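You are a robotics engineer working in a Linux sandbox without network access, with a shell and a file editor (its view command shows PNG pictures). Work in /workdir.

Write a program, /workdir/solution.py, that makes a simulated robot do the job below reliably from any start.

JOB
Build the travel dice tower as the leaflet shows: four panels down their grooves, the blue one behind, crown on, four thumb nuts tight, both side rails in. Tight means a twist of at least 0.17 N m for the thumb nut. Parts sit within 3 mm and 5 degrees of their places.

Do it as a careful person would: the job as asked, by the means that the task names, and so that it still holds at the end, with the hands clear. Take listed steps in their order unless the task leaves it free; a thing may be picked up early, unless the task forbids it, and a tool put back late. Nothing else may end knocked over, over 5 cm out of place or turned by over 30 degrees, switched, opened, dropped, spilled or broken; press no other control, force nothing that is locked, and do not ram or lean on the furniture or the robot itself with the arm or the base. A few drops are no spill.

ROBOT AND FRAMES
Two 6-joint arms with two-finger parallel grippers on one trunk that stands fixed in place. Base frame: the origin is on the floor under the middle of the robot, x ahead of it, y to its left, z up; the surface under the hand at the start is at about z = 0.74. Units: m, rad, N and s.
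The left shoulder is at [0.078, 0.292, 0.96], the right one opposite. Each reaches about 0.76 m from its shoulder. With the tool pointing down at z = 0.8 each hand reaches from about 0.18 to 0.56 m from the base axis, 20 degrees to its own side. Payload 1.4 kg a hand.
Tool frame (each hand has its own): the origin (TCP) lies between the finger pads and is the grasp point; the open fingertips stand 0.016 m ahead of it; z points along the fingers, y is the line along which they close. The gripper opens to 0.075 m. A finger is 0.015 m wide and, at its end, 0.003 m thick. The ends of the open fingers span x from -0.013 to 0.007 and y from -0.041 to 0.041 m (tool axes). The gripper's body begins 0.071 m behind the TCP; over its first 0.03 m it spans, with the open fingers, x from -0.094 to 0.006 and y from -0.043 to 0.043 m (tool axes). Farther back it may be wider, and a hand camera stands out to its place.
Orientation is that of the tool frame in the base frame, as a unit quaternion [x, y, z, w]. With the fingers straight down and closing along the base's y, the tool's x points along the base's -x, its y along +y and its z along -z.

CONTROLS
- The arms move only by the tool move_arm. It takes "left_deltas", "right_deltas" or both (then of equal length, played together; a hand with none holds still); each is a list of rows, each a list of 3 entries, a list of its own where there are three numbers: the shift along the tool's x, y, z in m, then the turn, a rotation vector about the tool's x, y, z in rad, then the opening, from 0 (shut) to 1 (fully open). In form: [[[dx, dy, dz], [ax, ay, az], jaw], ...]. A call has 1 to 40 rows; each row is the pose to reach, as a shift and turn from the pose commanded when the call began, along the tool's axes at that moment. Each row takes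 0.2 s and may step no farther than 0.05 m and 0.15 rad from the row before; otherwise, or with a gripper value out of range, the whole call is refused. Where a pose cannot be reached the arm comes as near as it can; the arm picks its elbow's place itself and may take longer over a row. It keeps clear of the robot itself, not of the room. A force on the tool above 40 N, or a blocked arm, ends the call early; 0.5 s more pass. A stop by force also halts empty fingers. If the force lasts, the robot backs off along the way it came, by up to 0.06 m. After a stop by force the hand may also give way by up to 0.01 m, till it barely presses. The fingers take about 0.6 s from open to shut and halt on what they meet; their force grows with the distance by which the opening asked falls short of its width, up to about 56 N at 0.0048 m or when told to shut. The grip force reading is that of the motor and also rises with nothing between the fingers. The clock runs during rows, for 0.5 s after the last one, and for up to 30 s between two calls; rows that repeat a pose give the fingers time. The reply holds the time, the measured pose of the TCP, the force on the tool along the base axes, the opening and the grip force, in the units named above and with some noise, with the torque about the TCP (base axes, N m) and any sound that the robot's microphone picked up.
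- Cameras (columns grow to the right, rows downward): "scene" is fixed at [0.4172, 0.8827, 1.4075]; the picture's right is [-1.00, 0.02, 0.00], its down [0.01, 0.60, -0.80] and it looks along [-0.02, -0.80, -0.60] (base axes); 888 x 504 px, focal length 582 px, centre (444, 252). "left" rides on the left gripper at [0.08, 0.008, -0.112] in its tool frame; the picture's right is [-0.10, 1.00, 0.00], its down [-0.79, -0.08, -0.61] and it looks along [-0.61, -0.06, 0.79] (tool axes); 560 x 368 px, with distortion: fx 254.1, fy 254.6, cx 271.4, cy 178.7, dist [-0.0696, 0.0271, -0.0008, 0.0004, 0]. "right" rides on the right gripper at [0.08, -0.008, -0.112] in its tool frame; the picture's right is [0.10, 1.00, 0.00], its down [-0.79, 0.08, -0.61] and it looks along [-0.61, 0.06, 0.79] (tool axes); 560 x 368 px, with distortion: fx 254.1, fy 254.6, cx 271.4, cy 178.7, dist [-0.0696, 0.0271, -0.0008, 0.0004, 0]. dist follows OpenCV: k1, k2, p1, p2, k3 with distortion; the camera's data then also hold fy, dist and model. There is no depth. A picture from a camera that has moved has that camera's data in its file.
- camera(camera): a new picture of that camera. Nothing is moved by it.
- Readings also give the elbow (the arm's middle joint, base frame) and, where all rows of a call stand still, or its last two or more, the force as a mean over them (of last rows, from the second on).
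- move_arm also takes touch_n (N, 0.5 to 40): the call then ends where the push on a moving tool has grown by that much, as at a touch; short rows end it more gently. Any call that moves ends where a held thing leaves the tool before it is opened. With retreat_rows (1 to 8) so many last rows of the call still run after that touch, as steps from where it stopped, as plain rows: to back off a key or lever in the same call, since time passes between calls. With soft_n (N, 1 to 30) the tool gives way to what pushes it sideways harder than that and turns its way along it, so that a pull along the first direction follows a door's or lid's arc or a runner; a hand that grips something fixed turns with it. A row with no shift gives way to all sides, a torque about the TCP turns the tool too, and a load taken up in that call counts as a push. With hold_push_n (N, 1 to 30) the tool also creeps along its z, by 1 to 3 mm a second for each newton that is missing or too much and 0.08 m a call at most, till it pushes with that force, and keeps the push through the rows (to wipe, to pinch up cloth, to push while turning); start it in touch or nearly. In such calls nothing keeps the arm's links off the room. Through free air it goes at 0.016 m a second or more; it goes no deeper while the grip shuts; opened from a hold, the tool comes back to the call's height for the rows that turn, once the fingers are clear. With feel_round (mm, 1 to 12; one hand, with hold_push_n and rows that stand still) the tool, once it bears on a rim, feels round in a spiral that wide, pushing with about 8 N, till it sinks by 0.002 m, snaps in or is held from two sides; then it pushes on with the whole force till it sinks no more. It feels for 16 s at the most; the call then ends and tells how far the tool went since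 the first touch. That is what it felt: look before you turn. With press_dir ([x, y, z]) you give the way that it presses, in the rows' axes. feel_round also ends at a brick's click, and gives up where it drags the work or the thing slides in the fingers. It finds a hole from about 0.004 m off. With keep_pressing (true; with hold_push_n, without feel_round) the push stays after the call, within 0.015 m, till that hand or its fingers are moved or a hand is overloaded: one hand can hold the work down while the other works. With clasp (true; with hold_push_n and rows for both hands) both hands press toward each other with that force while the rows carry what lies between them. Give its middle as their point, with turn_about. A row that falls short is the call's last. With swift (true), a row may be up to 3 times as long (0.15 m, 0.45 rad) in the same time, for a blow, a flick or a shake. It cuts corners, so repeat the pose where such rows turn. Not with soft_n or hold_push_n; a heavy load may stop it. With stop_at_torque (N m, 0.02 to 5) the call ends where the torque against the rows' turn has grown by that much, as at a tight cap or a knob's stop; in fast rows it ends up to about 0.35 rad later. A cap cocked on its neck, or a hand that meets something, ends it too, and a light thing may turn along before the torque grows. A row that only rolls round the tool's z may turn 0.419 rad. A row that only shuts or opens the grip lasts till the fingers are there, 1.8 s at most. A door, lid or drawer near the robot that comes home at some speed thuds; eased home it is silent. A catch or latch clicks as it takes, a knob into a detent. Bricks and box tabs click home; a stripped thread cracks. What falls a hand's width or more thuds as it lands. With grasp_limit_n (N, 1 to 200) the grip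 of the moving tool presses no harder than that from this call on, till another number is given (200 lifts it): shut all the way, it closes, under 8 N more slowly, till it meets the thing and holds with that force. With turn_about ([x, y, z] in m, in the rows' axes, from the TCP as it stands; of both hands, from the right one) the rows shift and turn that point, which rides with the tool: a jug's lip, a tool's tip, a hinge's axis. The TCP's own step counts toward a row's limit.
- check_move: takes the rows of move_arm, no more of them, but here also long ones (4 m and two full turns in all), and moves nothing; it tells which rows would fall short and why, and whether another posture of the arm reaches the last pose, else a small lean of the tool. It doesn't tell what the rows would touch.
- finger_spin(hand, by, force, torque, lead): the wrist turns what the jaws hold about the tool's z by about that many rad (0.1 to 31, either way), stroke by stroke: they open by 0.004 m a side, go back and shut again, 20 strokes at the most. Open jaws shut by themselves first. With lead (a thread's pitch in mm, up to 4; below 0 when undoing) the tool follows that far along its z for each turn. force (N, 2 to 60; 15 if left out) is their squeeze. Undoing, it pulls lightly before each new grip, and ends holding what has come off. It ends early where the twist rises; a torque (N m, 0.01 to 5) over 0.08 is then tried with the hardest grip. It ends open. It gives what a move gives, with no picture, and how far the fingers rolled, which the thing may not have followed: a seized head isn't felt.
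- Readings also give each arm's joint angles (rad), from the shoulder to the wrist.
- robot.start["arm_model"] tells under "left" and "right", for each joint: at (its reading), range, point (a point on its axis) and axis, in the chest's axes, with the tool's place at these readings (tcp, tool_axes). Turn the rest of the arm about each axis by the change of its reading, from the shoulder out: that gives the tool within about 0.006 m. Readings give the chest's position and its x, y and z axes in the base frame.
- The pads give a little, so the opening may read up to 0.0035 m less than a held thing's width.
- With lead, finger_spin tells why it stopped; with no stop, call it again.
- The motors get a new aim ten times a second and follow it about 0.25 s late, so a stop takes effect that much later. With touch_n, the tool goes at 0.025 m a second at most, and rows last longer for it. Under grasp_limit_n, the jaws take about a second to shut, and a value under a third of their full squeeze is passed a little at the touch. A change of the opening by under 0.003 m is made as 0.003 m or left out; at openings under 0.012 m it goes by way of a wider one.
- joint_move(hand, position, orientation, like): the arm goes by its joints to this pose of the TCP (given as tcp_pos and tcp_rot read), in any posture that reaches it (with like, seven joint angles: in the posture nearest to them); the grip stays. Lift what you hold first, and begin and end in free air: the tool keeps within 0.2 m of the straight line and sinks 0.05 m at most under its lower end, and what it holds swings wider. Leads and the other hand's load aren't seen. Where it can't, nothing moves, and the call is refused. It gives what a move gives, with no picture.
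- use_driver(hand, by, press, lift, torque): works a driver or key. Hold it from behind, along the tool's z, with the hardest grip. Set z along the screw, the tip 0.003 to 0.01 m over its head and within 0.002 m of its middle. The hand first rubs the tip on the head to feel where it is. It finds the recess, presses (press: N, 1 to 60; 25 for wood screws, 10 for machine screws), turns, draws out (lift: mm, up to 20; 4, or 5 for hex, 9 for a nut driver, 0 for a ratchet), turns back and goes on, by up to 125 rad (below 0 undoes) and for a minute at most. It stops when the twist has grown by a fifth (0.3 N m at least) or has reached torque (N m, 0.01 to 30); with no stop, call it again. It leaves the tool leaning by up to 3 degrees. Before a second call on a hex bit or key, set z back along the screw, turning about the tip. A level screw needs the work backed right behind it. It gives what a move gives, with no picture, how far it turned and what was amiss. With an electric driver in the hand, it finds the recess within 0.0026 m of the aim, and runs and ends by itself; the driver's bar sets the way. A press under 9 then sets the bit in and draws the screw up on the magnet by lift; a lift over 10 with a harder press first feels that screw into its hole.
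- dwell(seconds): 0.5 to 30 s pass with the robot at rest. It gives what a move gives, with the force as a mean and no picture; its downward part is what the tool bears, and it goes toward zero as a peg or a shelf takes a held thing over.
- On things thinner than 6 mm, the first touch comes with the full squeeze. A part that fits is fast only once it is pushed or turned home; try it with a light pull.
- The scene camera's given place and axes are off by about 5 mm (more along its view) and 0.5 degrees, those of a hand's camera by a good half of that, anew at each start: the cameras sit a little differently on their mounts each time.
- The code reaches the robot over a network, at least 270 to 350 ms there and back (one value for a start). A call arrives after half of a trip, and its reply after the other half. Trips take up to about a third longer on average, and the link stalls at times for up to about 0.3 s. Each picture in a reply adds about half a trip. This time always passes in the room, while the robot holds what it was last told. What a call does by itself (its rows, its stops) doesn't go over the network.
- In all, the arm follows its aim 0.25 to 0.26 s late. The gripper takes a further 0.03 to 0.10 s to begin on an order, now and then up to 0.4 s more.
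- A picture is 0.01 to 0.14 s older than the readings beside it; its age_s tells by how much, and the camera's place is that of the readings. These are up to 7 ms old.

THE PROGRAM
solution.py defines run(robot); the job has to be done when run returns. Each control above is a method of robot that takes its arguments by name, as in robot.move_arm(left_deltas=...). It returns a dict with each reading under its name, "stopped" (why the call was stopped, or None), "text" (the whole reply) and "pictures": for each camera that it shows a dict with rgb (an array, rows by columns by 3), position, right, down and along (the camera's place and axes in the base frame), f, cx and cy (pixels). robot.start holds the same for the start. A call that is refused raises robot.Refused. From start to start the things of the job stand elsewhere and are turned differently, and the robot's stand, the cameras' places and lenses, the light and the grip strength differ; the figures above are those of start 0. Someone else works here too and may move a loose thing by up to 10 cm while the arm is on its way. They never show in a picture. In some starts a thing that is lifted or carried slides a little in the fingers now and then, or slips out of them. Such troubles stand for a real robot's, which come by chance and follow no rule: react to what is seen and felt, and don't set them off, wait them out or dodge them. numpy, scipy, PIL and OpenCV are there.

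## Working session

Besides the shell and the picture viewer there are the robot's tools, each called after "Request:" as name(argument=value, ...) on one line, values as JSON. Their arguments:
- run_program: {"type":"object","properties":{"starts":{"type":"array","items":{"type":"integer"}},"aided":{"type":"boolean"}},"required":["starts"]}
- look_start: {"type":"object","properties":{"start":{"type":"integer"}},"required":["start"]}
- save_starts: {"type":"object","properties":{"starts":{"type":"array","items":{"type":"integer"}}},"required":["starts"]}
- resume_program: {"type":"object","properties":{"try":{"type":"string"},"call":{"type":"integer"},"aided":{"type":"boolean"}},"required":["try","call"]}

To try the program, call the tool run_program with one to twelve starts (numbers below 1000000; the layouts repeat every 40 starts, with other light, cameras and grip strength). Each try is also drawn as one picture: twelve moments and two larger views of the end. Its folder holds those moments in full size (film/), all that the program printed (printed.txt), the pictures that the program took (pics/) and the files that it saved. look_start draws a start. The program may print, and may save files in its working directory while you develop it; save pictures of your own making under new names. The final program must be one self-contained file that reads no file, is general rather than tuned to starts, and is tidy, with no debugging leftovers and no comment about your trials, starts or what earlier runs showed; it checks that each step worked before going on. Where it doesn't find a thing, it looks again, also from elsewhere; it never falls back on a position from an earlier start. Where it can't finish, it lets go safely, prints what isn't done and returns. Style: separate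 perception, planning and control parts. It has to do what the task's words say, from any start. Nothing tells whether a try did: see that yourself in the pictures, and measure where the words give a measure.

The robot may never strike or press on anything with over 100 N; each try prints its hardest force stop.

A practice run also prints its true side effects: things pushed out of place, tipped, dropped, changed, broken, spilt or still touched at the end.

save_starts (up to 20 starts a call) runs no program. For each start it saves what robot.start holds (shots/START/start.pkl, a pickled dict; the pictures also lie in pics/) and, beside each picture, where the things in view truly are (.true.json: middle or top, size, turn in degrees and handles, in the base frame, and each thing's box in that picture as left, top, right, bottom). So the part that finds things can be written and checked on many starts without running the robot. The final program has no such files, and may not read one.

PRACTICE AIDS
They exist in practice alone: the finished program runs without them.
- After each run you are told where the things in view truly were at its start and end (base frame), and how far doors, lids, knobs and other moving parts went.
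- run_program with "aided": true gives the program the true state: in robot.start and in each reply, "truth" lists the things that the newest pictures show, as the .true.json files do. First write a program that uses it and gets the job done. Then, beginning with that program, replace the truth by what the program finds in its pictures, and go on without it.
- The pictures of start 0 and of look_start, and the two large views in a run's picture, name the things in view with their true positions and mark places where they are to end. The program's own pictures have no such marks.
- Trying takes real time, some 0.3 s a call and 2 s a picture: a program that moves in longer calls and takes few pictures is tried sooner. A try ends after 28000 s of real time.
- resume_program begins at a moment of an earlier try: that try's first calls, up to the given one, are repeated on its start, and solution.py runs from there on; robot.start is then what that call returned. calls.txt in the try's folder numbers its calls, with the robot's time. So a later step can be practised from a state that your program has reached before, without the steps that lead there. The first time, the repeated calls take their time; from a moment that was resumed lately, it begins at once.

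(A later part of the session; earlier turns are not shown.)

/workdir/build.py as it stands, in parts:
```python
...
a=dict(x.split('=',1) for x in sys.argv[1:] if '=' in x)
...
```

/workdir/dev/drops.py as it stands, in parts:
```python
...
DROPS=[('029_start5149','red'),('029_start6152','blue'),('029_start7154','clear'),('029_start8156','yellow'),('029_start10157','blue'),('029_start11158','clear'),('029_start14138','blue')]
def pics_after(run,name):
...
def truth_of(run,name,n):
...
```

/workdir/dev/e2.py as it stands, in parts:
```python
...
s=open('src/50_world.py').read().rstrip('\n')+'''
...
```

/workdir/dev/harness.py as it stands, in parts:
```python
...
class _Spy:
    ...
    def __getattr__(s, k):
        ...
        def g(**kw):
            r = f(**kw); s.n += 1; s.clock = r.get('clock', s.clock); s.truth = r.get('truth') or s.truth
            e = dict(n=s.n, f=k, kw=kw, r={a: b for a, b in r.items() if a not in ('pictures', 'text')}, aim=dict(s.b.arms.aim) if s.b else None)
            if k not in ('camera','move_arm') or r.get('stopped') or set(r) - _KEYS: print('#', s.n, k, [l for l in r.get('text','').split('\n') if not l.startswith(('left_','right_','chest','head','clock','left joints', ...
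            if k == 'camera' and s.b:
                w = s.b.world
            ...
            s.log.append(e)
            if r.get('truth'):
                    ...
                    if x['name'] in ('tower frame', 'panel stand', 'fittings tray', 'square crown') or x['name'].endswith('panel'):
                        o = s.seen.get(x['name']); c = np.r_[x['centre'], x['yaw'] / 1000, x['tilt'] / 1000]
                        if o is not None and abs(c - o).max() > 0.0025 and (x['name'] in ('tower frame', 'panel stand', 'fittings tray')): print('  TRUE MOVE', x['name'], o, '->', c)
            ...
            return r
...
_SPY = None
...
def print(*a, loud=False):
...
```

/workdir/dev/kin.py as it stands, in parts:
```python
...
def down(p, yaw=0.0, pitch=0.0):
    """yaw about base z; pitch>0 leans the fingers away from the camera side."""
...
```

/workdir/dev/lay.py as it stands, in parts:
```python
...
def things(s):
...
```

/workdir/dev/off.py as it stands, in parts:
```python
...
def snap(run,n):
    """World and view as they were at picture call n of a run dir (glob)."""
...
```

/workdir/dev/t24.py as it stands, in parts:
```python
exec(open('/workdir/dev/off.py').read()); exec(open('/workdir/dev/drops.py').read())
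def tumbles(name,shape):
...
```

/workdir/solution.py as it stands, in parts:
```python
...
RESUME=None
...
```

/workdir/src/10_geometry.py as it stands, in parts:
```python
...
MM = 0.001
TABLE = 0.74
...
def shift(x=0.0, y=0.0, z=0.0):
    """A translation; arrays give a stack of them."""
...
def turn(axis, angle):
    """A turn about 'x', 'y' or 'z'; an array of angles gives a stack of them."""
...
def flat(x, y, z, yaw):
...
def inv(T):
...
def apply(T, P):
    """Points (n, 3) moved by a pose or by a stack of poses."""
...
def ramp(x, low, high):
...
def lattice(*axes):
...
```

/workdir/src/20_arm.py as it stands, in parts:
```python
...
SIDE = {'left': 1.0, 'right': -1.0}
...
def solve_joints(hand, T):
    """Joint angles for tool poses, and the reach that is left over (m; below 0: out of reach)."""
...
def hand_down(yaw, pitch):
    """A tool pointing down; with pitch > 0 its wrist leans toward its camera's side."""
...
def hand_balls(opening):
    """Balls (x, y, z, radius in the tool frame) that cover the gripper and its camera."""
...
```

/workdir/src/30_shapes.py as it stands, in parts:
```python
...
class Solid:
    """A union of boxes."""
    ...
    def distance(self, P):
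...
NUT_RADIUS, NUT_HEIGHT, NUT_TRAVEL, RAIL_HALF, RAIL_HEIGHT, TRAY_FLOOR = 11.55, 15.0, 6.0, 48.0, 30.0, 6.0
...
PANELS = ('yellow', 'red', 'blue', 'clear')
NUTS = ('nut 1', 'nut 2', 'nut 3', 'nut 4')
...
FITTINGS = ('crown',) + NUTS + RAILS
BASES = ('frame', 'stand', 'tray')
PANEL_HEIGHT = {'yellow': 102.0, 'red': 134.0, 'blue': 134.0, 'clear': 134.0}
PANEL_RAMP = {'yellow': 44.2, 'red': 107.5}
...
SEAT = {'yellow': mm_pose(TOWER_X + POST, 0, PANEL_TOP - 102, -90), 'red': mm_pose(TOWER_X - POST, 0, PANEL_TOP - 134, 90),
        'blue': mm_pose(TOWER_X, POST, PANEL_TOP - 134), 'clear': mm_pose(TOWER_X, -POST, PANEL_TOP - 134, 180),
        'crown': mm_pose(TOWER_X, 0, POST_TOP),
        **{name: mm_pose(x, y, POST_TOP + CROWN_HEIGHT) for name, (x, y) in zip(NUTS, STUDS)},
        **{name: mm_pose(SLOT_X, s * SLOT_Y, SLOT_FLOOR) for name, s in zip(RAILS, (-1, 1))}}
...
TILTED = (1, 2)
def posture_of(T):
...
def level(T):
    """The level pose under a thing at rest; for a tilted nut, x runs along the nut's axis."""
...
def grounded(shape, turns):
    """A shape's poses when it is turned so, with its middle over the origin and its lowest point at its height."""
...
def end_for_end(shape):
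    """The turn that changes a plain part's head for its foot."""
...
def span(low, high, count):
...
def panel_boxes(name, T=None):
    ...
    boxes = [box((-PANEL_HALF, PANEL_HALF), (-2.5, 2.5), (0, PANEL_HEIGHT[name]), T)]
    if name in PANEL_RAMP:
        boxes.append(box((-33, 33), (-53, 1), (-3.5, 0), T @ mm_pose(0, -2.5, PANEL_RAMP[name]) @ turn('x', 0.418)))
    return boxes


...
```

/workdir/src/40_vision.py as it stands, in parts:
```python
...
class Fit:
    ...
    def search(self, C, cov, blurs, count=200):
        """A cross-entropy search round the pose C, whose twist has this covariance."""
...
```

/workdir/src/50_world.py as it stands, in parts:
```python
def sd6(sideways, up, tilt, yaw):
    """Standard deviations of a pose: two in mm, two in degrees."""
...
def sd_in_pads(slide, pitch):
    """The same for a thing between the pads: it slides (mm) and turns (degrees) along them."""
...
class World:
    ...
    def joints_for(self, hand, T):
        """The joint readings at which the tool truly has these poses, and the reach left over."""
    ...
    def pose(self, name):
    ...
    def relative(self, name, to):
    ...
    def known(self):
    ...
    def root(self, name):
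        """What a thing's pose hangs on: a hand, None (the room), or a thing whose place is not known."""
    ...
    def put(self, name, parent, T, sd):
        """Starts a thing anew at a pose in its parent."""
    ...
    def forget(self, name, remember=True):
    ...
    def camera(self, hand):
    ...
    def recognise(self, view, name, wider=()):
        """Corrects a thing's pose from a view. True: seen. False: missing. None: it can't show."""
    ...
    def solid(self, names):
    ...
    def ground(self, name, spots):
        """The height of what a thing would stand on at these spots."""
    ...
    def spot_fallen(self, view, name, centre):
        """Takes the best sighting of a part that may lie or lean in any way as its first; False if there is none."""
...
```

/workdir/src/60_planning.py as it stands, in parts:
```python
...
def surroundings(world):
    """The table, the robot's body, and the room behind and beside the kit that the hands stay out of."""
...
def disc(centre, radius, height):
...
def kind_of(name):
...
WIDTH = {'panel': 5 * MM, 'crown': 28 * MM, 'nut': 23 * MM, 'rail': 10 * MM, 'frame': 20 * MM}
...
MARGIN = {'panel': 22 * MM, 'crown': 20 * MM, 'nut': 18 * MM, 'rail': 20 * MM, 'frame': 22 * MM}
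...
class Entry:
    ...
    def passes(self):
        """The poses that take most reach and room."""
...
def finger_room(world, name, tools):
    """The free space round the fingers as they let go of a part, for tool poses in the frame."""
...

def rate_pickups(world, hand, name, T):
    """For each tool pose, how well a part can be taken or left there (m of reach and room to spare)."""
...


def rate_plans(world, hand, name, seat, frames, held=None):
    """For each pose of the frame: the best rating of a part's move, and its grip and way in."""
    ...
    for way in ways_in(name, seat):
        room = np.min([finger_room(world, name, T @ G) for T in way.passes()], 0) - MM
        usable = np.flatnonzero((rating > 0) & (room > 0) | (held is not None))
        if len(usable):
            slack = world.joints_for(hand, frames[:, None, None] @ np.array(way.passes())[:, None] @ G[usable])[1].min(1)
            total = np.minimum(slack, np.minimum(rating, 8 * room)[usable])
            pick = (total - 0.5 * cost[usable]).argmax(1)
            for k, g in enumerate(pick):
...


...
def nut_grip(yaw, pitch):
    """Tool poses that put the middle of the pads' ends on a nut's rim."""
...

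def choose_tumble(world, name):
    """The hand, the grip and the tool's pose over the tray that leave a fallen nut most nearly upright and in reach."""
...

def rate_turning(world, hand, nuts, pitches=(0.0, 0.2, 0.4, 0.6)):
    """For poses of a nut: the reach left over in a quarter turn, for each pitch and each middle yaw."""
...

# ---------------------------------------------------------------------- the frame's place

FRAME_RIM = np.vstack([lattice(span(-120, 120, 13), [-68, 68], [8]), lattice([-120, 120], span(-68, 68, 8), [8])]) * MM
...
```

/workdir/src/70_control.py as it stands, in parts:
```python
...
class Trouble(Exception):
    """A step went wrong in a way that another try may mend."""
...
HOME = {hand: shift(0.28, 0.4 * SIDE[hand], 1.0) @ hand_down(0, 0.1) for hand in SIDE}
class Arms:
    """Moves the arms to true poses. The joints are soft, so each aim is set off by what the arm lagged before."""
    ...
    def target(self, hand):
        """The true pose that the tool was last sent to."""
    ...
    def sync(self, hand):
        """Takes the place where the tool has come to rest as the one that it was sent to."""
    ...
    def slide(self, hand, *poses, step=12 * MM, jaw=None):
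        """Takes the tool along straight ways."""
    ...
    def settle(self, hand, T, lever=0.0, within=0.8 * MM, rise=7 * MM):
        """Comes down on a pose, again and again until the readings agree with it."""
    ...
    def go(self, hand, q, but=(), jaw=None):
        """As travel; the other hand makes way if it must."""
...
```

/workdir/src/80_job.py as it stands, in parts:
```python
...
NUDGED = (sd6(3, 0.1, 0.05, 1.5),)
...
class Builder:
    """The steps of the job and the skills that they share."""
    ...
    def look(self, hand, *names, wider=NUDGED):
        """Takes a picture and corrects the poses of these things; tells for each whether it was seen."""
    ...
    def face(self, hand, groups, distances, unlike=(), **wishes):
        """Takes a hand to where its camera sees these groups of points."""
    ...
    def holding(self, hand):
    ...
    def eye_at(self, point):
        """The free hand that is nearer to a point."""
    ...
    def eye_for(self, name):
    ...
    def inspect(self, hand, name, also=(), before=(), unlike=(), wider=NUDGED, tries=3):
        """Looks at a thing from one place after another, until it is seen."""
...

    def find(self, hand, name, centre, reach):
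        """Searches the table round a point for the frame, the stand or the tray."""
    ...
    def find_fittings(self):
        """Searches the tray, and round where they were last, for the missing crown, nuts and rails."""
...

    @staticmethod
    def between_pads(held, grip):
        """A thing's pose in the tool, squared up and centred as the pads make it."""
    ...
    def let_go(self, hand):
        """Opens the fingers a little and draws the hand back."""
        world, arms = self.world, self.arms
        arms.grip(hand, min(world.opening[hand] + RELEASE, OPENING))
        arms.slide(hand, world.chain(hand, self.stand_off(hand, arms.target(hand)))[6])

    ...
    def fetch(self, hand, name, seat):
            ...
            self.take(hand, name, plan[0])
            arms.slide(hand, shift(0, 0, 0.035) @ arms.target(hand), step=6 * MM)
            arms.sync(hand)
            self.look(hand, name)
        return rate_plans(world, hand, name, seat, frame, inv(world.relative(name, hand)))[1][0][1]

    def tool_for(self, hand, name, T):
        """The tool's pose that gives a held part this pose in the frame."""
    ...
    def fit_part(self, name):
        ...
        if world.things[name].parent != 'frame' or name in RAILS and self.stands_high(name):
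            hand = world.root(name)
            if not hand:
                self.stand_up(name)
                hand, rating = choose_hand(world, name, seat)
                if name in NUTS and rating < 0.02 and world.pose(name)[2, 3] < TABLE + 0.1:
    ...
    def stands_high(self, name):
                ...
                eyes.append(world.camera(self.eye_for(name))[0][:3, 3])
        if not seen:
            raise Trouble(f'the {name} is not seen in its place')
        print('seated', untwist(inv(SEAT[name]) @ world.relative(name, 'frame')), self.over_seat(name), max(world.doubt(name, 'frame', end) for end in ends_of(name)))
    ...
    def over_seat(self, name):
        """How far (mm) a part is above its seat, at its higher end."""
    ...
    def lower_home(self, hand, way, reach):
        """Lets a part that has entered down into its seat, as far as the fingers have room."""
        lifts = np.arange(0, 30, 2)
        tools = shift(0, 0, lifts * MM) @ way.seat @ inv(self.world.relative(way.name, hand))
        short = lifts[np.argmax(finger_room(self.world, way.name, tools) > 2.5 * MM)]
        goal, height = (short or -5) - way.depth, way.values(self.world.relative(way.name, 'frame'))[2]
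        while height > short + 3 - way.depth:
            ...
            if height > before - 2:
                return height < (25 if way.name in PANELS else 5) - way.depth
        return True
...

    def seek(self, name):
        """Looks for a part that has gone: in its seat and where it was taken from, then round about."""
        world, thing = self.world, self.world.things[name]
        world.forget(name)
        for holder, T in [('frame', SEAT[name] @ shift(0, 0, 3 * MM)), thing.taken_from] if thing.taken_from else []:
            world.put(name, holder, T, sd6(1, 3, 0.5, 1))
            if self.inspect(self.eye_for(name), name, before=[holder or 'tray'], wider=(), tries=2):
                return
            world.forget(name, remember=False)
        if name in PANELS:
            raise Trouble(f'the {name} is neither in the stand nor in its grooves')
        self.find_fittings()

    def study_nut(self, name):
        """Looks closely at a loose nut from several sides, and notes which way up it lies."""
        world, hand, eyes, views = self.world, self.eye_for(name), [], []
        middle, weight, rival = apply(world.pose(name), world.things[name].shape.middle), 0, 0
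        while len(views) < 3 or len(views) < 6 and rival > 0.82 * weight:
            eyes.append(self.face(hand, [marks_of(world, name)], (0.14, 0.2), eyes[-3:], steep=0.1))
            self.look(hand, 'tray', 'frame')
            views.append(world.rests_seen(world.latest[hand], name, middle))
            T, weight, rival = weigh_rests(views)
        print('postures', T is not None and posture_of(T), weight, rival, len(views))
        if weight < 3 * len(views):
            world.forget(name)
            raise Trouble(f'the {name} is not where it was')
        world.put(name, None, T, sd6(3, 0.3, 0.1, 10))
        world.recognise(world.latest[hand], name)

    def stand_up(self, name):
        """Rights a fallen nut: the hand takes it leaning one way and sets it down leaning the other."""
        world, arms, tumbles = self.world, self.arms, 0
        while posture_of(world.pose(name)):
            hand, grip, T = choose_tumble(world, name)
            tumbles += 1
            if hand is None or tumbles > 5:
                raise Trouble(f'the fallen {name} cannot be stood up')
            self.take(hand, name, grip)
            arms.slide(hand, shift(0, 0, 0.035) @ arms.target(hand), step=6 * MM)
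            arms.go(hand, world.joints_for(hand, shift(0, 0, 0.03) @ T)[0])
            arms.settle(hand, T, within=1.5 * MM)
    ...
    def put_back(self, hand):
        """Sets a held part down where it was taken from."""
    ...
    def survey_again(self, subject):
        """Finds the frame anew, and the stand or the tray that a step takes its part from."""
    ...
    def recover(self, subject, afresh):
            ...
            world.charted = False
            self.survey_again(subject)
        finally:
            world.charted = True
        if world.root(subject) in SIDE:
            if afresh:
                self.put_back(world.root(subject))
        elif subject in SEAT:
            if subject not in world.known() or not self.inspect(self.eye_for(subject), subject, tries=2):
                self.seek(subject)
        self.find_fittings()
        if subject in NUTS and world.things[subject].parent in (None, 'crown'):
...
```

```bash
cd /workdir; python - <<'E'
from dev.ed import *
# ---- planning
sub(60,'''def rate_pickups(world''','''def shortfall(world, way, grip):
    """How far (mm) over its seat a part has to be let go, for the fingers to have room."""
    lifts = np.arange(0, 100, 2)
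    return lifts[np.argmax(finger_room(world, way.name, shift(0, 0, lifts * MM) @ way.seat @ grip) > 2.5 * MM)]


def rate_pickups(world''')
sub(60,'''        room = np.min([finger_room(world, name, T @ G) for T in way.passes()], 0) - MM
        usable = np.flatnonzero((rating > 0) & (room > 0) | (held is not None))
        if len(usable):
            slack = world.joints_for(hand, frames[:, None, None] @ np.array(way.passes())[:, None] @ G[usable])[1].min(1)
            total = np.minimum(slack, np.minimum(rating, 8 * room)[usable])
''','''        passes = np.array(way.passes())
        short = shortfall(world, way, held) * MM if name in PANELS and held is not None else 0
        passes[0, 2, 3] += short
        room = np.min([finger_room(world, name, T @ G) for T in passes], 0) - MM
        usable = np.flatnonzero((rating > 0) & (room > 0) | (held is not None))
        if len(usable):
            slack = world.joints_for(hand, frames[:, None, None] @ passes[:, None] @ G[usable])[1].min(1)
            total = np.minimum(slack, np.minimum(rating, 8 * room)[usable]) - 0.05 * short
''')
cut(60,'def choose_tumble(','def rate_turning(','')
sub(60,'''# ---------------------------------------------------------------------- the frame's place
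''','''# ---------------------------------------------------------------------- fallen parts

def choose_tumble(world, name):
    """The hand, the grip and the tool's pose over the tray that leave a fallen nut most nearly upright and in reach."""
    T, pitches, yaws = world.pose(name), np.arange(-0.7, 0.85, 0.1), np.arange(12) * math.pi / 6
    takes = level(T) @ shift(0, 0, MM) @ nut_grip(*lattice(yaws[::6 if posture_of(T) in TILTED else 1], pitches).T)
    spots = apply(world.pose('tray'), lattice(span(-90, 90, 5), span(-60, 60, 3), [TRAY_FLOOR + 2]) * MM)
    spots = spots[world.solid(set(FITTINGS) - {name}).distance(spots) > 30 * MM]
    leaves = (shift(*spots.T)[:, None] @ nut_grip(*lattice(yaws, pitches).T)).reshape(-1, 4, 4)
    upright, options = np.minimum((inv(takes) @ T)[:, :3, 2] @ leaves[:, 2, :3].T, 0.95), []
    for hand in SIDE:
        rating = rate_pickups(world, hand, name, leaves)
        scope = np.repeat((rating.reshape(-1, len(pitches)) > 5 * MM).mean(1), len(pitches))
        spare = np.minimum(rate_pickups(world, hand, name, takes)[:, None], rating)
        score = (upright + 0.4 * scope + 10 * np.minimum(spare, 0.02) - 9 * (spare < 3 * MM)
                 + 10 * world.whim * world.rng.random(spare.shape))
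        take, leave = np.unravel_index(score.argmax(), score.shape)
        if score.max() > -2:
            options.append((score.max(), hand, inv(T) @ takes[take], leaves[leave]))
    return max(options, key=lambda option: option[0], default=(0, None, None, None))[1:]


SLANTS = np.array([0, -0.3, 0.3, -0.55, 0.55])
SLANTED = shift(0, 0, 4.5 * MM) @ turn('x', SLANTS) @ shift(0, 0, -4.5 * MM)


def straddles(shape, G, opening):
    """Whether the fingers are clear of a panel at these tool poses in its axes."""
    balls = hand_balls(opening)
    return (shape.distance(apply(G, balls[:, :3])) - balls[:, 3]).min(1) > MM


def rim_grips(world, name):
    """Tool poses all round a panel's rim at which the pads lie on its faces."""
    shape, top = world.things[name].shape, PANEL_HEIGHT[name] - 8
    rim = np.vstack([lattice(span(-31, 31, 5), [0], [8, top]), lattice([-31, 31], [0], span(8, top, 7)[1:-1])]) * MM
    G = (shift(*rim.T)[:, None] @ hand_down(*lattice([0, math.pi], np.arange(32) * math.pi / 16).T)).reshape(-1, 4, 4)
    G = G[(shape.distance(apply(G, (0, 0, -0.03))) > 0) & (shape.distance(apply(G, (-0.003, 0, 0.008))) < 0)]
    return G[straddles(shape, G, WIDTH['panel'] + 0.4 * MARGIN['panel'])]


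def head_first(world, name, grip):
    """A grip on a panel; one without a ramp is taken to have its head where the hand comes from."""
    return end_for_end(world.things[name].shape) @ grip if name not in PANEL_RAMP and grip[2, 2] > 0 else grip


def rate_for_tower(world, name, grip):
    """How well the left hand gets a panel into the tower with this grip."""
    grip, frame = head_first(world, name, grip), world.pose('frame')
    if grip[2, 2] > 0.01 or grip[2, 3] < 0.06:
        return -1.0
    rating, plans = rate_plans(world, 'left', name, SEAT[name], frame[None], grip)
    if rating[0] > 0:
        way = plans[0][1]
        lowest = shift(0, 0, shortfall(world, way, grip) * MM) @ frame @ way.seat @ grip
        rating = np.minimum(rating, rate_pickups(world, 'left', name, lowest[None]) + 0.02)
    return rating[0]


def rate_pinches(world, hand, name, G):
    """For grips on a fallen panel: how well each can be taken, and the slant of the tool that it needs."""
    tools = (G @ SLANTED[:, None]).reshape(-1, 4, 4)
    rating = np.minimum(rate_pickups(world, hand, name, world.pose(name) @ tools), 0.03)
    rating[~straddles(world.things[name].shape, tools, WIDTH['panel'] + MARGIN['panel'])] = -1
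    rating = rating.reshape(len(SLANTS), -1) * (1 - np.abs(SLANTS))[:, None]
    return rating.max(0), SLANTED[rating.argmax(0)]


def places_to_stand(world, name, count=80):
    """Poses in the open in which a panel stays up: on a long edge or, the yellow one, on its foot and ramp."""
    shape, rng, others = world.things[name].shape, world.rng, world.solid(set(world.things) - {name})
    turns = [turn('y', s * math.pi / 2) @ turn('z', s * 0.133 * (name in PANEL_RAMP)) for s in (-1, 1)]
    rests = grounded(shape, np.array(turns + [turn('x', 0.41)] * 2 * (name == 'yellow')))
    places, stand = [], world.pose('stand')
    for _ in range(30 * count):
        x, y = stand[:2, 3] + rng.uniform((-0.15, -0.35), (0.2, 0.2))
        T = flat(x, y, 0, rng.uniform(0, 2 * math.pi)) @ rng.choice(rests)
        P = apply(T, shape.points[::5])
        levels = world.ground('frame' if rng.random() < 0.5 else name, P[P[:, 2] < 4 * MM])
        if (levels.min() == levels.max() < TABLE + 0.03 and P[:, 0].min() > world.table_edge + 0.03
                and others.distance(P + (0, 0, levels[0] + 0.02)).min() > 0.015):
            places.append(shift(0, 0, levels[0] + MM) @ T)
        if len(places) == count:
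            break
    return places


def choose_rescue(world, name):
    """For a fallen panel: a hand, a grip and its slant; and, unless that does for the tower, where to set it down."""
    G = rim_grips(world, name)
    fit = np.array([rate_for_tower(world, name, grip) for grip in G])
    pinches, options = {hand: rate_pinches(world, hand, name, G) for hand in SIDE}, []
    direct = np.minimum(pinches['left'][0], fit) * (1 + 30 * world.whim * world.rng.random(len(G)))
    if direct.max() > 4 * MM:
        return 'left', G[direct.argmax()], pinches['left'][1][direct.argmax()], None
    for T in places_to_stand(world, name):
        onward = np.minimum(rate_pickups(world, 'left', name, T @ G[fit > 0]), fit[fit > 0]).max(initial=0)
        for hand, (rating, slants) in pinches.items():
            best = np.argsort(-rating)[:min(60, (rating > 0).sum())]
            spare = np.minimum(rate_pickups(world, hand, name, T @ G[best]), rating[best])
            if spare.max(initial=0) > 2 * MM:
                g = best[spare.argmax()]
                options.append((spare.max() * (onward + 0.001), hand, G[g], slants[g], T @ G[g]))
    return max(options, key=lambda option: option[0], default=(0, None, None, None, None))[1:]


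# ---------------------------------------------------------------------- the frame's place
''')
# ---- job
sub(80,'''    def find(self, hand, name, centre, reach):''','''    def confirm(self, name, holder):
        """Whether a thing is seen where it is supposed to be, from each of two sides."""
        hand = self.eye_for(name)
        return (self.inspect(hand, name, before=[holder], wider=(), tries=2) and
                self.inspect(hand, name, before=[holder], unlike=[self.world.camera(hand)[0][:3, 3]], wider=(), tries=2))

    def find(self, hand, name, centre, reach):''')
sub(80,'''    @staticmethod
    def between_pads''','''    def lift(self, hand, name):
        self.arms.slide(hand, shift(0, 0, 0.035) @ self.arms.target(hand), step=6 * MM)
        self.arms.sync(hand)
        self.look(hand, name)

    @staticmethod
    def between_pads''')
sub(80,'''        world, arms = self.world, self.arms
        frame = world.pose('frame')[None]
''','''        world, frame = self.world, self.world.pose('frame')[None]
''')
sub(80,'''            arms.slide(hand, shift(0, 0, 0.035) @ arms.target(hand), step=6 * MM)
            arms.sync(hand)
            self.look(hand, name)
        return rate_plans''','''            self.lift(hand, name)
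        return rate_plans''')
sub(80,'''            hand = world.root(name)
            if not hand:
                self.stand_up(name)
''','''            if name in PANELS and world.things[name].parent is None:
                self.take_up_fallen(name)
            hand = world.root(name)
            if not hand:
                if name in NUTS:
                    self.stand_up(name)
''')
sub(80,'''        if not seen:
            raise Trouble(f'the {name} is not seen in its place')''','''        if not seen or self.over_seat(name) < -2.5:
            world.forget(name)
            raise Trouble(f'the {name} is not seen in its place')''')
sub(80,'''        lifts = np.arange(0, 30, 2)
        tools = shift(0, 0, lifts * MM) @ way.seat @ inv(self.world.relative(way.name, hand))
        short = lifts[np.argmax(finger_room(self.world, way.name, tools) > 2.5 * MM)]
''','''        short = shortfall(self.world, way, inv(self.world.relative(way.name, hand)))
''')
sub(80,'''return height < (25 if way.name in PANELS else 5) - way.depth''','''return height < short + (25 if way.name in PANELS else 5) - way.depth''')
cut(80,'    def seek(self, name):','    def study_nut(','''    def seek(self, name):
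        """Looks for a part that has gone: in its seat if it was there, where it was taken from, then round about."""
        world, thing = self.world, self.world.things[name]
        world.forget(name)
        places = [thing.taken_from] if thing.taken_from else []
        if places and np.linalg.norm((inv(world.pose('frame') @ SEAT[name]) @ thing.last_seen)[:2, 3]) < 0.025:
            places.insert(0, ('frame', SEAT[name] @ shift(0, 0, 3 * MM)))
        for holder, T in places:
            world.put(name, holder, T, sd6(1, 3, 0.5, 1))
            if self.confirm(name, holder or 'tray') and (holder != 'frame' or self.over_seat(name) > -2.5):
                return
            world.forget(name, remember=False)
        if name in PANELS:
            return self.find_fallen(name)
        try:
            self.find_fittings()
        except Trouble:
            if name in NUTS:
                raise
            self.find_fallen(name)

    def find_fallen(self, name):
        """Searches round where it was last for a panel, a rail or the crown that may lie or lean in any way."""
        world, eyes = self.world, []
        for attempt in range(8):
            spot = world.things[name].last_seen[:2, 3] + world.rng.uniform(-0.15, 0.15, 2) * min(attempt / 2, 1)
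            hand = self.eye_at(spot)
            eyes.append(self.face(hand, [disc(spot, 0.14, TABLE + 0.03)], (0.3, 0.42), eyes[-2:]))
            self.look(hand, *BASES)
            if world.spot_fallen(world.latest[hand], name, spot) and self.confirm(name, 'frame'):
                return
            world.forget(name, remember=False)
        raise Trouble(f'the {name} was not found')

    def set_aside(self, hand, name, T):
        """Sets a held part down in the open, with the tool at the pose T."""
        world, arms = self.world, self.arms
        arms.go(hand, world.joints_for(hand, shift(0, 0, 0.03) @ T)[0])
        arms.settle(hand, T, within=1.5 * MM)
        world.things[name].taken_from = None, world.pose(name)
        world.put(name, None, world.pose(name), sd6(3, 3, 2, 1))
        self.let_go(hand)

    def take_up_fallen(self, name):
        """Takes up a fallen panel by its rim; while the grip won't do for the tower, it is set down more handily."""
        world = self.world
        for _ in range(4):
            hand, grip, slant, T = choose_rescue(world, name)
            if hand is None:
                break
            self.take(hand, name, grip @ slant)
            grip = head_first(world, name, grip)
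            world.put(name, hand, inv(grip), sd_in_pads(3, 3))
            self.lift(hand, name)
            if T is None:
                return
            self.set_aside(hand, name, T @ inv(grip) @ inv(world.relative(name, hand)))
            if not self.confirm(name, 'stand'):
                raise Trouble(f'the {name} is not where it was put')
        raise Trouble(f'the fallen {name} cannot be taken up')

''')
sub(80,'''        world, arms, tumbles = self.world, self.arms, 0''','''        world, tumbles = self.world, 0''')
sub(80,'''            arms.slide(hand, shift(0, 0, 0.035) @ arms.target(hand), step=6 * MM)
            arms.go(hand, world.joints_for(hand, shift(0, 0, 0.03) @ T)[0])
            arms.settle(hand, T, within=1.5 * MM)
            world.put(name, None, world.pose(name), sd6(3, 3, 1, 1))
            self.let_go(hand)
''','''            self.lift(hand, name)
            self.set_aside(hand, name, T)
''')
sub(80,'''            self.survey_again(subject)
        finally:
            world.charted = True
        if world.root(subject) in SIDE:
            if afresh:
                self.put_back(world.root(subject))
        elif subject in SEAT:
            if subject not in world.known() or not self.inspect(self.eye_for(subject), subject, tries=2):
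                self.seek(subject)
''','''            self.survey_again(subject)
            world.charted = subject not in PANELS
            if subject in SEAT and world.root(subject) not in SIDE:
                if subject not in world.known() or not self.inspect(self.eye_for(subject), subject, tries=2):
                    self.seek(subject)
        finally:
            world.charted = True
        if afresh and world.root(subject) in SIDE:
            self.put_back(world.root(subject))
''')
E
cat > dev/t28.py <<'E'
exec(open('/workdir/dev/off.py').read()); exec(open('/workdir/dev/drops.py').read())
for run,name in [DROPS[int(k)] for k in sys.argv[1:]]:
    ns=pics_after(run,name); c=np.array(truth_of(run,name,ns[-1])['centre'])
    w,v=snap(run,ns[1]); t=time.process_time(); sh=w.things[name].shape
    for b in BASES: w.recognise(v,b,NUDGED)
    r=w.spot_fallen(v,name,c); print(run,name,r,'%.0fs'%(time.process_time()-t))
    if not r: continue
    print('  at',apply(w.pose(name),sh.middle),'tilt',math.degrees(math.acos(w.pose(name)[2,2])))
    for h in SIDE: w.q[h]=solve_joints(h,HOME[h])[0]
    for k in range(3):
        t=time.process_time(); hand,g,s,T=choose_rescue(w,name)
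        if hand is None: print('  none','%.0fs'%(time.process_time()-t)); break
        tool=w.pose(name)@g@s
        print('  ',hand,'grip',g[:3,3]*1e3,g[:3,2],'slant %.2f'%s[2,1],'tool z',tool[:3,2],'leave',None if T is None else ((T@inv(g))[:3,3],(T@inv(g))[:3,2],T[:3,2]),'%.0fs'%(time.process_time()-t),flush=True)
        if T is None: print('   fit',rate_for_tower(w,name,g)); break
        w.put(name,None,T@inv(g),sd6(1,1,1,1))
E
(python dev/t28.py 0 1 6 > /tmp/a.txt 2>&1 & python dev/t28.py 3 4 > /tmp/b.txt 2>&1; wait); cat /tmp/a.txt /tmp/b.txt
```

```text
029_start5149 red True 21s
  at [0.445 0.281 0.812] tilt 29.465163988650602
   left grip [ 31.   0. 126.] [ 0.195  0.    -0.981] slant 0.30 tool z [ 0.197 -0.218 -0.956] leave None 3s
   fit 0.02256583473826522
029_start6152 blue True 11s
  at [0.588 0.323 0.759] tilt 77.65654479106283
  none 14s
029_start14138 blue True 11s
  at [ 0.388 -0.1    0.777] tilt 89.98758632517799
   left grip [31.  0.  8.] [-0.707  0.     0.707] slant -0.52 tool z [-0.453 -0.653 -0.607] leave None 15s
   fit 0.019885108722065423
029_start8156 yellow True 25s
  at [0.377 0.31  0.757] tilt 105.35785017714186
   left grip [-31.   0.  94.] [0.981 0.    0.195] slant 0.52 tool z [ 0.781  0.286 -0.555] leave (array([0.473, 0.421, 0.78 ]), array([0.017, 1.   , 0.   ]), array([-0.127,  0.197, -0.972])) 4s
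   left grip [-31.      0.     65.333] [0.707 0.    0.707] slant 0.00 tool z [-0.082  0.709 -0.701] leave (array([0.473, 0.462, 0.78 ]), array([ 0.999, -0.036, -0.   ]), array([ 0.71 ,  0.069, -0.701])) 4s
   left grip [-31.   0.   8.] [0.924 0.    0.383] slant 0.00 tool z [ 0.387  0.109 -0.916] leave (array([0.526, 0.531, 0.78 ]), array([ 0.564, -0.826,  0.   ]), array([ 0.317, -0.247, -0.916])) 3s
029_start10157 blue True 11s
  at [0.458 0.086 0.74 ] tilt 89.95904745385685
  none 16s
```

```bash
cd /workdir; python - <<'E'
from dev.ed import *
sub(60,'''    shape, rng, others = world.things[name].shape, world.rng, world.solid(set(world.things) - {name})
''','''    shape, rng = world.things[name].shape, world.rng
    others = Solid(world.solid(set(world.things) - {name}).boxes + surroundings(world).boxes)
''')
sub(60,"world.ground('frame' if rng.random() < 0.5 else name, P","world.ground(name, P")
E
cat > dev/t29.py <<'E'
exec(open('/workdir/dev/off.py').read()); exec(open('/workdir/dev/drops.py').read())
run,name=DROPS[3]; ns=pics_after(run,name); w,v=snap(run,ns[1]); sh=w.things[name].shape
for h in SIDE: w.q[h]=solve_joints(h,HOME[h])[0]
G=rim_grips(w,name); fit=np.array([rate_for_tower(w,name,g) for g in G]); print(len(G))
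for g,f in zip(G[fit>0],fit[fit>0]): print(g[:3,3]*1e3,'%.0f'%math.degrees(math.atan2(g[0,2],-g[2,2])),'cam',g[:3,0],'%.0f'%(f*1e3))
for T in places_to_stand(w,name,30):
    print(T[:3,3],'%.2f'%T[2,2],'%.0f'%(1e3*np.minimum(rate_pickups(w,'left',name,T@G[fit>0]),fit[fit>0]).max()))
E
python dev/t29.py
```

```text
466
[-31.   0.  94.] -23 cam [ 0.924 -0.    -0.383] 22
[-31.   0.  94.] -34 cam [ 0.831 -0.    -0.556] 16
[-31.   0.  94.] -45 cam [ 0.707 -0.    -0.707] 12
[-31.   0.  94.] -56 cam [ 0.556 -0.    -0.831] 22
[-15.5   0.   94. ] -23 cam [ 0.924 -0.    -0.383] 33
[-15.5   0.   94. ] -34 cam [ 0.831 -0.    -0.556] 24
[-15.5   0.   94. ] -45 cam [ 0.707 -0.    -0.707] 17
[-15.5   0.   94. ] -56 cam [ 0.556 -0.    -0.831] 13
[-15.5   0.   94. ] -68 cam [ 0.383 -0.    -0.924] 14
[ 0.  0. 94.] -23 cam [ 0.924 -0.    -0.383] 40
[ 0.  0. 94.] -34 cam [ 0.831 -0.    -0.556] 40
[ 0.  0. 94.] -45 cam [ 0.707 -0.    -0.707] 40
[ 0.  0. 94.] -56 cam [ 0.556 -0.    -0.831] 28
[ 0.  0. 94.] -68 cam [ 0.383 -0.    -0.924] 18
[15.5  0.  94. ] -11 cam [ 0.981 -0.    -0.195] 9
[15.5  0.  94. ] -23 cam [ 0.924 -0.    -0.383] 40
[15.5  0.  94. ] -34 cam [ 0.831 -0.    -0.556] 40
[15.5  0.  94. ] -45 cam [ 0.707 -0.    -0.707] 30
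[15.5  0.  94. ] -56 cam [ 0.556 -0.    -0.831] 19
[15.5  0.  94. ] -68 cam [ 0.383 -0.    -0.924] 20
[15.5  0.  94. ] -79 cam [ 0.195 -0.    -0.981] 21
[15.5  0.  94. ] -90 cam [ 0. -0. -1.] 17
[31.  0. 94.] -45 cam [-0.707  0.     0.707] 0
[31.  0. 94.] -11 cam [ 0.981 -0.    -0.195] 12
[31.  0. 94.] -23 cam [ 0.924 -0.    -0.383] 14
[31.  0. 94.] -34 cam [ 0.831 -0.    -0.556] 16
[31.  0. 94.] -45 cam [ 0.707 -0.    -0.707] 20
[31.  0. 94.] -56 cam [ 0.556 -0.    -0.831] 14
[31.  0. 94.] -68 cam [ 0.383 -0.    -0.924] 11
[31.  0. 94.] -79 cam [ 0.195 -0.    -0.981] 21
[31.  0. 94.] -90 cam [ 0. -0. -1.] 1
[-31.      0.     79.667] -23 cam [ 0.924 -0.    -0.383] 20
[-31.      0.     79.667] -34 cam [ 0.831 -0.    -0.556] 12
[31.     0.    65.333] -45 cam [-0.707  0.     0.707] 1
[31.     0.    65.333] -23 cam [ 0.924 -0.    -0.383] 22
[31.     0.    65.333] -34 cam [ 0.831 -0.    -0.556] 10
[31.     0.    65.333] -45 cam [ 0.707 -0.    -0.707] 14
[31.     0.    65.333] -56 cam [ 0.556 -0.    -0.831] 19
[31.     0.    65.333] -68 cam [ 0.383 -0.    -0.924] 15
[31.     0.    65.333] -79 cam [ 0.195 -0.    -0.981] 17
[31.     0.    65.333] -90 cam [ 0. -0. -1.] 1
[31.     0.    79.667] -45 cam [-0.707  0.     0.707] 0
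[31.     0.    79.667] -11 cam [ 0.981 -0.    -0.195] 11
[31.     0.    79.667] -23 cam [ 0.924 -0.    -0.383] 11
[31.     0.    79.667] -34 cam [ 0.831 -0.    -0.556] 13
[31.     0.    79.667] -45 cam [ 0.707 -0.    -0.707] 17
[31.     0.    79.667] -56 cam [ 0.556 -0.    -0.831] 11
[31.     0.    79.667] -68 cam [ 0.383 -0.    -0.924] 17
[31.     0.    79.667] -79 cam [ 0.195 -0.    -0.981] 20
[31.     0.    79.667] -90 cam [ 0. -0. -1.] 1
[0.478 0.49  0.743] 0.92 -75
[0.677 0.327 0.743] 0.92 -4
[0.742 0.33  0.78 ] 0.00 -25
[0.592 0.025 0.743] 0.92 20
[ 0.564 -0.058  0.78 ] 0.00 -63
[0.646 0.204 0.743] 0.92 -117
[0.71  0.324 0.743] 0.92 -21
[ 0.591 -0.06   0.743] 0.92 -7
[0.657 0.142 0.743] 0.92 -219
[0.467 0.303 0.769] 0.92 40
[0.422 0.407 0.78 ] 0.00 -148
[ 0.576 -0.021  0.78 ] 0.00 -280
[0.547 0.041 0.78 ] 0.00 -137
[0.618 0.119 0.743] 0.92 -128
[0.386 0.498 0.743] 0.92 -92
[0.508 0.107 0.78 ] 0.00 -213
[0.366 0.417 0.78 ] 0.00 -155
[0.624 0.102 0.743] 0.92 -3
[0.67  0.325 0.743] 0.92 -18
[0.545 0.107 0.78 ] 0.00 -250
[0.451 0.443 0.743] 0.92 40
[0.529 0.065 0.743] 0.92 -125
[0.611 0.086 0.743] 0.92 -176
[0.521 0.073 0.743] 0.92 -102
[0.726 0.187 0.743] 0.92 -78
[0.48  0.017 0.743] 0.92 1
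[0.543 0.05  0.743] 0.92 -110
[0.601 0.096 0.743] 0.92 -181
[ 0.597 -0.062  0.743] 0.92 36
[0.605 0.097 0.78 ] 0.00 -274
```

```bash
cd /workdir; python - <<'E'
from dev.ed import *
cut(60,'    for T in places_to_stand(world, name):','    return max(options','''    for T in places_to_stand(world, name):
        onward = np.minimum(rate_pickups(world, 'left', name, T @ G[fit > 0]), fit[fit > 0]).max(initial=-1)
        for hand, (rating, slants) in pinches.items():
            usable = np.flatnonzero(rating > 0)
            spare = np.minimum(rate_pickups(world, hand, name, T @ G[usable]), rating[usable])
            if spare.max(initial=0) > 2 * MM:
                g = usable[spare.argmax()]
                options.append((2 * spare.max() + onward + (onward > 4 * MM), hand, G[g], slants[g], T @ G[g]))
''')
E
cat > dev/t30.py <<'E'
exec(open('/workdir/dev/off.py').read()); exec(open('/workdir/dev/drops.py').read())
rng=np.random.default_rng(2)
for run,name in [DROPS[int(k)] for k in sys.argv[1:]]:
    ns=pics_after(run,name); w,v=snap(run,ns[-1]); sh=w.things[name].shape
    for h in SIDE: w.q[h]=solve_joints(h,HOME[h])[0]
    turns=[turn('y', s * math.pi / 2) @ turn('z', s * 0.133 * (name in PANEL_RAMP)) for s in (-1, 1)]
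    if name=='yellow': turns+=[turn('x',.41),turn('x',math.pi/2+.54),turn('x',-math.pi/2)]
    if name=='red': turns+=[turn('x',1.05),turn('x',math.pi*.75),turn('x',-math.pi/2)]
    R=grounded(sh,np.array(turns)); st=w.pose('stand'); fr=w.pose('frame'); n=0; w.forget(name); occ=w.solid(w.things)
    while n<7:
        u=rng.random()*.7+.3; p=st[:2,3]*u+fr[:2,3]*(1-u)+rng.normal(0,.08,2)+[0.03,0]; k=n%len(R); T=flat(*p,0,rng.uniform(0,6.3))@R[k]
        P=apply(T,sh.points); lv=w.ground(name,P[P[:,2]<.004])
        if lv.min()!=lv.max(): continue
        T=shift(0,0,lv[0]+.0005)@T
        if occ.distance(apply(T,sh.points)).min()<0 or apply(T,sh.points)[:,0].min()<w.table_edge: continue
        n+=1; w.put(name,None,T,sd6(1,1,1,1)); out=[]; t=time.process_time()
        for j in range(4):
            hand,g,s,T=choose_rescue(w,name)
            if hand is None: out.append('NONE'); break
            out.append('%s s%.1f %s'%(hand[0],s[2,1],'IN z%.0f'%(1e3*head_first(w,name,g)[2,3]) if T is None else 'foot' if abs((T@inv(g))[2,2])>.5 else 'edge'))
            if T is None: break
            w.put(name,None,T@inv(g),sd6(1,1,1,1))
        print(name,k,p,lv[0],out,'%.0fs'%(time.process_time()-t),flush=True)
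E
(timeout 500 python dev/t30.py 0 6 > /tmp/a.txt 2>&1 & timeout 500 python dev/t30.py 3 1 > /tmp/b.txt 2>&1; wait); cat /tmp/a.txt /tmp/b.txt
```

```text
red 0 [0.496 0.157] 0.74 ['r s0.5 edge', 'l s0.0 edge', 'l s0.0 edge', 'l s0.0 edge'] 15s
red 1 [0.606 0.261] 0.74 ['l s0.0 edge', 'l s0.0 IN z126'] 6s
red 2 [0.473 0.088] 0.74 ['r s0.5 edge', 'r s0.0 edge', 'l s0.3 IN z126'] 10s
red 3 [0.521 0.533] 0.74 ['l s0.3 edge', 'l s0.0 edge', 'l s0.0 edge', 'l s0.0 edge'] 14s
red 4 [0.6   0.214] 0.74 ['NONE'] 3s
red 0 [0.469 0.12 ] 0.74 ['l s0.0 edge', 'l s0.0 edge', 'l s0.0 edge', 'l s0.0 edge'] 14s
red 1 [0.536 0.191] 0.74 ['l s0.0 edge', 'l s0.0 IN z126'] 6s
blue 0 [0.526 0.092] 0.74 ['l s0.0 edge', 'l s0.0 IN z126'] 31s
blue 1 [0.404 0.229] 0.766 ['l s0.0 edge', 'l s0.0 IN z126'] 32s
blue 0 [0.582 0.276] 0.74 ['l s0.5 IN z126'] 15s
blue 1 [0.454 0.061] 0.74 ['l s0.0 edge', 'l s0.0 IN z126'] 31s
blue 0 [0.549 0.233] 0.74 ['l s0.0 IN z106'] 14s
blue 1 [0.214 0.221] 0.74 ['l s0.0 IN z126'] 15s
blue 0 [0.27  0.255] 0.74 ['l s0.0 IN z126'] 15s
yellow 0 [0.475 0.283] 0.766 ['l s-0.3 IN z94'] 3s
yellow 1 [0.559 0.095] 0.74 ['l s0.3 foot', 'l s-0.3 IN z94'] 7s
yellow 2 [0.662 0.197] 0.74 ['l s-0.5 IN z94'] 3s
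yellow 3 [0.545 0.029] 0.74 ['r s0.0 edge', 'r s0.0 edge', 'r s0.0 edge', 'l s-0.5 foot'] 17s
yellow 4 [0.575 0.468] 0.74 ['NONE'] 4s
yellow 0 [0.658 0.15 ] 0.74 ['l s-0.3 edge', 'l s-0.5 IN z80'] 8s
yellow 1 [0.529 0.057] 0.74 ['r s-0.3 foot', 'l s-0.3 IN z94'] 7s
blue 0 [0.572 0.156] 0.74 ['l s0.0 edge', 'l s0.0 IN z126'] 29s
blue 1 [0.615 0.162] 0.74 ['l s0.0 edge', 'l s0.0 IN z126'] 31s
blue 0 [0.497 0.307] 0.766 ['l s0.3 IN z67'] 15s
blue 1 [0.507 0.059] 0.74 ['l s0.0 edge', 'l s0.0 IN z126'] 33s
blue 0 [0.494 0.132] 0.74 ['l s0.0 IN z126'] 15s
blue 1 [0.678 0.36 ] 0.74 ['l s0.0 edge', 'l s0.0 IN z126'] 29s
blue 0 [0.544 0.133] 0.74 ['l s0.0 edge', 'l s0.0 IN z126'] 32s
```

```bash
cd /workdir; python - <<'E'
from dev.ed import *
sub(60,'on a long edge or, the yellow one, on its foot and ramp."""','on a long edge, or on its foot and its ramp."""')
sub(60,'''    rests = grounded(shape, np.array(turns + [turn('x', 0.41)] * 2 * (name == 'yellow')))
    places, stand = [], world.pose('stand')
''','''    if name in PANEL_RAMP:
        turns += [turn('x', math.atan2(PANEL_RAMP[name] - 24.7, 47))] * 2
    places, rests, stand = [], grounded(shape, np.array(turns)), world.pose('stand')
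''')
E
cat > dev/x_pdrop2.py <<'E'

# ---- dev: drop one panel and let the program recover
import re as _re
_S = int(_re.search(r'start(\d+)', _os.getcwd())[1])
_K = _S // 1000 % 100            # 1000*k + layout: which panel, and in which row
_PANEL = PANELS[_K % 4]; _ROW = (0, 3, 8, 14)[_K // 4 % 4]
_steps = Builder.steps
Builder.steps = lambda b: [s for s in _steps(b) if s[1] in (None, 'frame') + PANELS[:_K % 4 + 1]]
_send = Arms._send; _lifted = {} if not RESUME or 'recover' not in RESUME[0] else {_PANEL: 9}
def _send2(a, hand, aims, jaws, detour=0.0, **o):
    name = _SPY.b.holding(hand)
    if name == _PANEL and len(aims) > 3 and _lifted.get(name, 0) < 9:
        _lifted[name] = _lifted.get(name, 0) + 1
        if _ROW == 0 or _lifted[name] == 2:
            _lifted[name] = 9; k = len(aims) - 2 if _ROW == 0 else min(_ROW, len(aims) - 3)
            w = WIDTH[kind_of(name)] + 0.004
            try: _send(a, hand, aims[:k + 1], list(jaws[:k - 1]) + [w] * 2, detour, **o)
            except Trouble: pass
            a.grip(hand, 0.02)
            raise Trouble('dropped on purpose')
    _send(a, hand, aims, jaws, detour, **o)
Arms._send = _send2
_cr = choose_rescue
def choose_rescue(w, name):
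    r = _cr(w, name); sh = w.things[name].shape
    print('rescue', name, apply(w.pose(name), sh.middle), w.pose(name)[:3, 2], [(x['centre'], x.get('tilt')) for x in _SPY.truth or [] if name in x['name']],
          r[0], *([] if r[0] is None else [r[1][:3, 3], r[1][:3, 2], 'slant %.2f' % r[2][2, 1], None if r[3] is None else (r[3] @ inv(r[1]))[:3, 3]]), loud=True)
    return r
choose_rescue_ = choose_rescue
E
sed -i "s/x\['tilt'\] \/ 1000/x.get('tilt', 0) \/ 1000/" dev/harness.py; python build.py extra=dev/x_pdrop2.py; timeout 280 python dev/t30.py 0
```

```text
red 0 [0.496 0.157] 0.74 ['r s0.5 edge', 'l s0.0 edge', 'l s0.0 edge', 'l s0.3 IN z126'] 16s
red 1 [0.606 0.261] 0.74 ['l s-0.5 edge', 'l s0.0 IN z126'] 8s
red 2 [0.473 0.088] 0.74 ['r s0.5 edge', 'l s0.0 IN z126'] 7s
red 3 [0.521 0.533] 0.74 ['l s0.5 edge', 'r s-0.3 edge', 'l s0.0 IN z126'] 12s
red 4 [0.6   0.214] 0.74 ['NONE'] 4s
red 0 [0.469 0.12 ] 0.74 ['l s0.0 edge', 'l s0.0 edge', 'l s0.3 edge', 'l s0.3 IN z126'] 16s
red 1 [0.536 0.191] 0.74 ['l s0.0 edge', 'l s0.0 IN z126'] 7s
```

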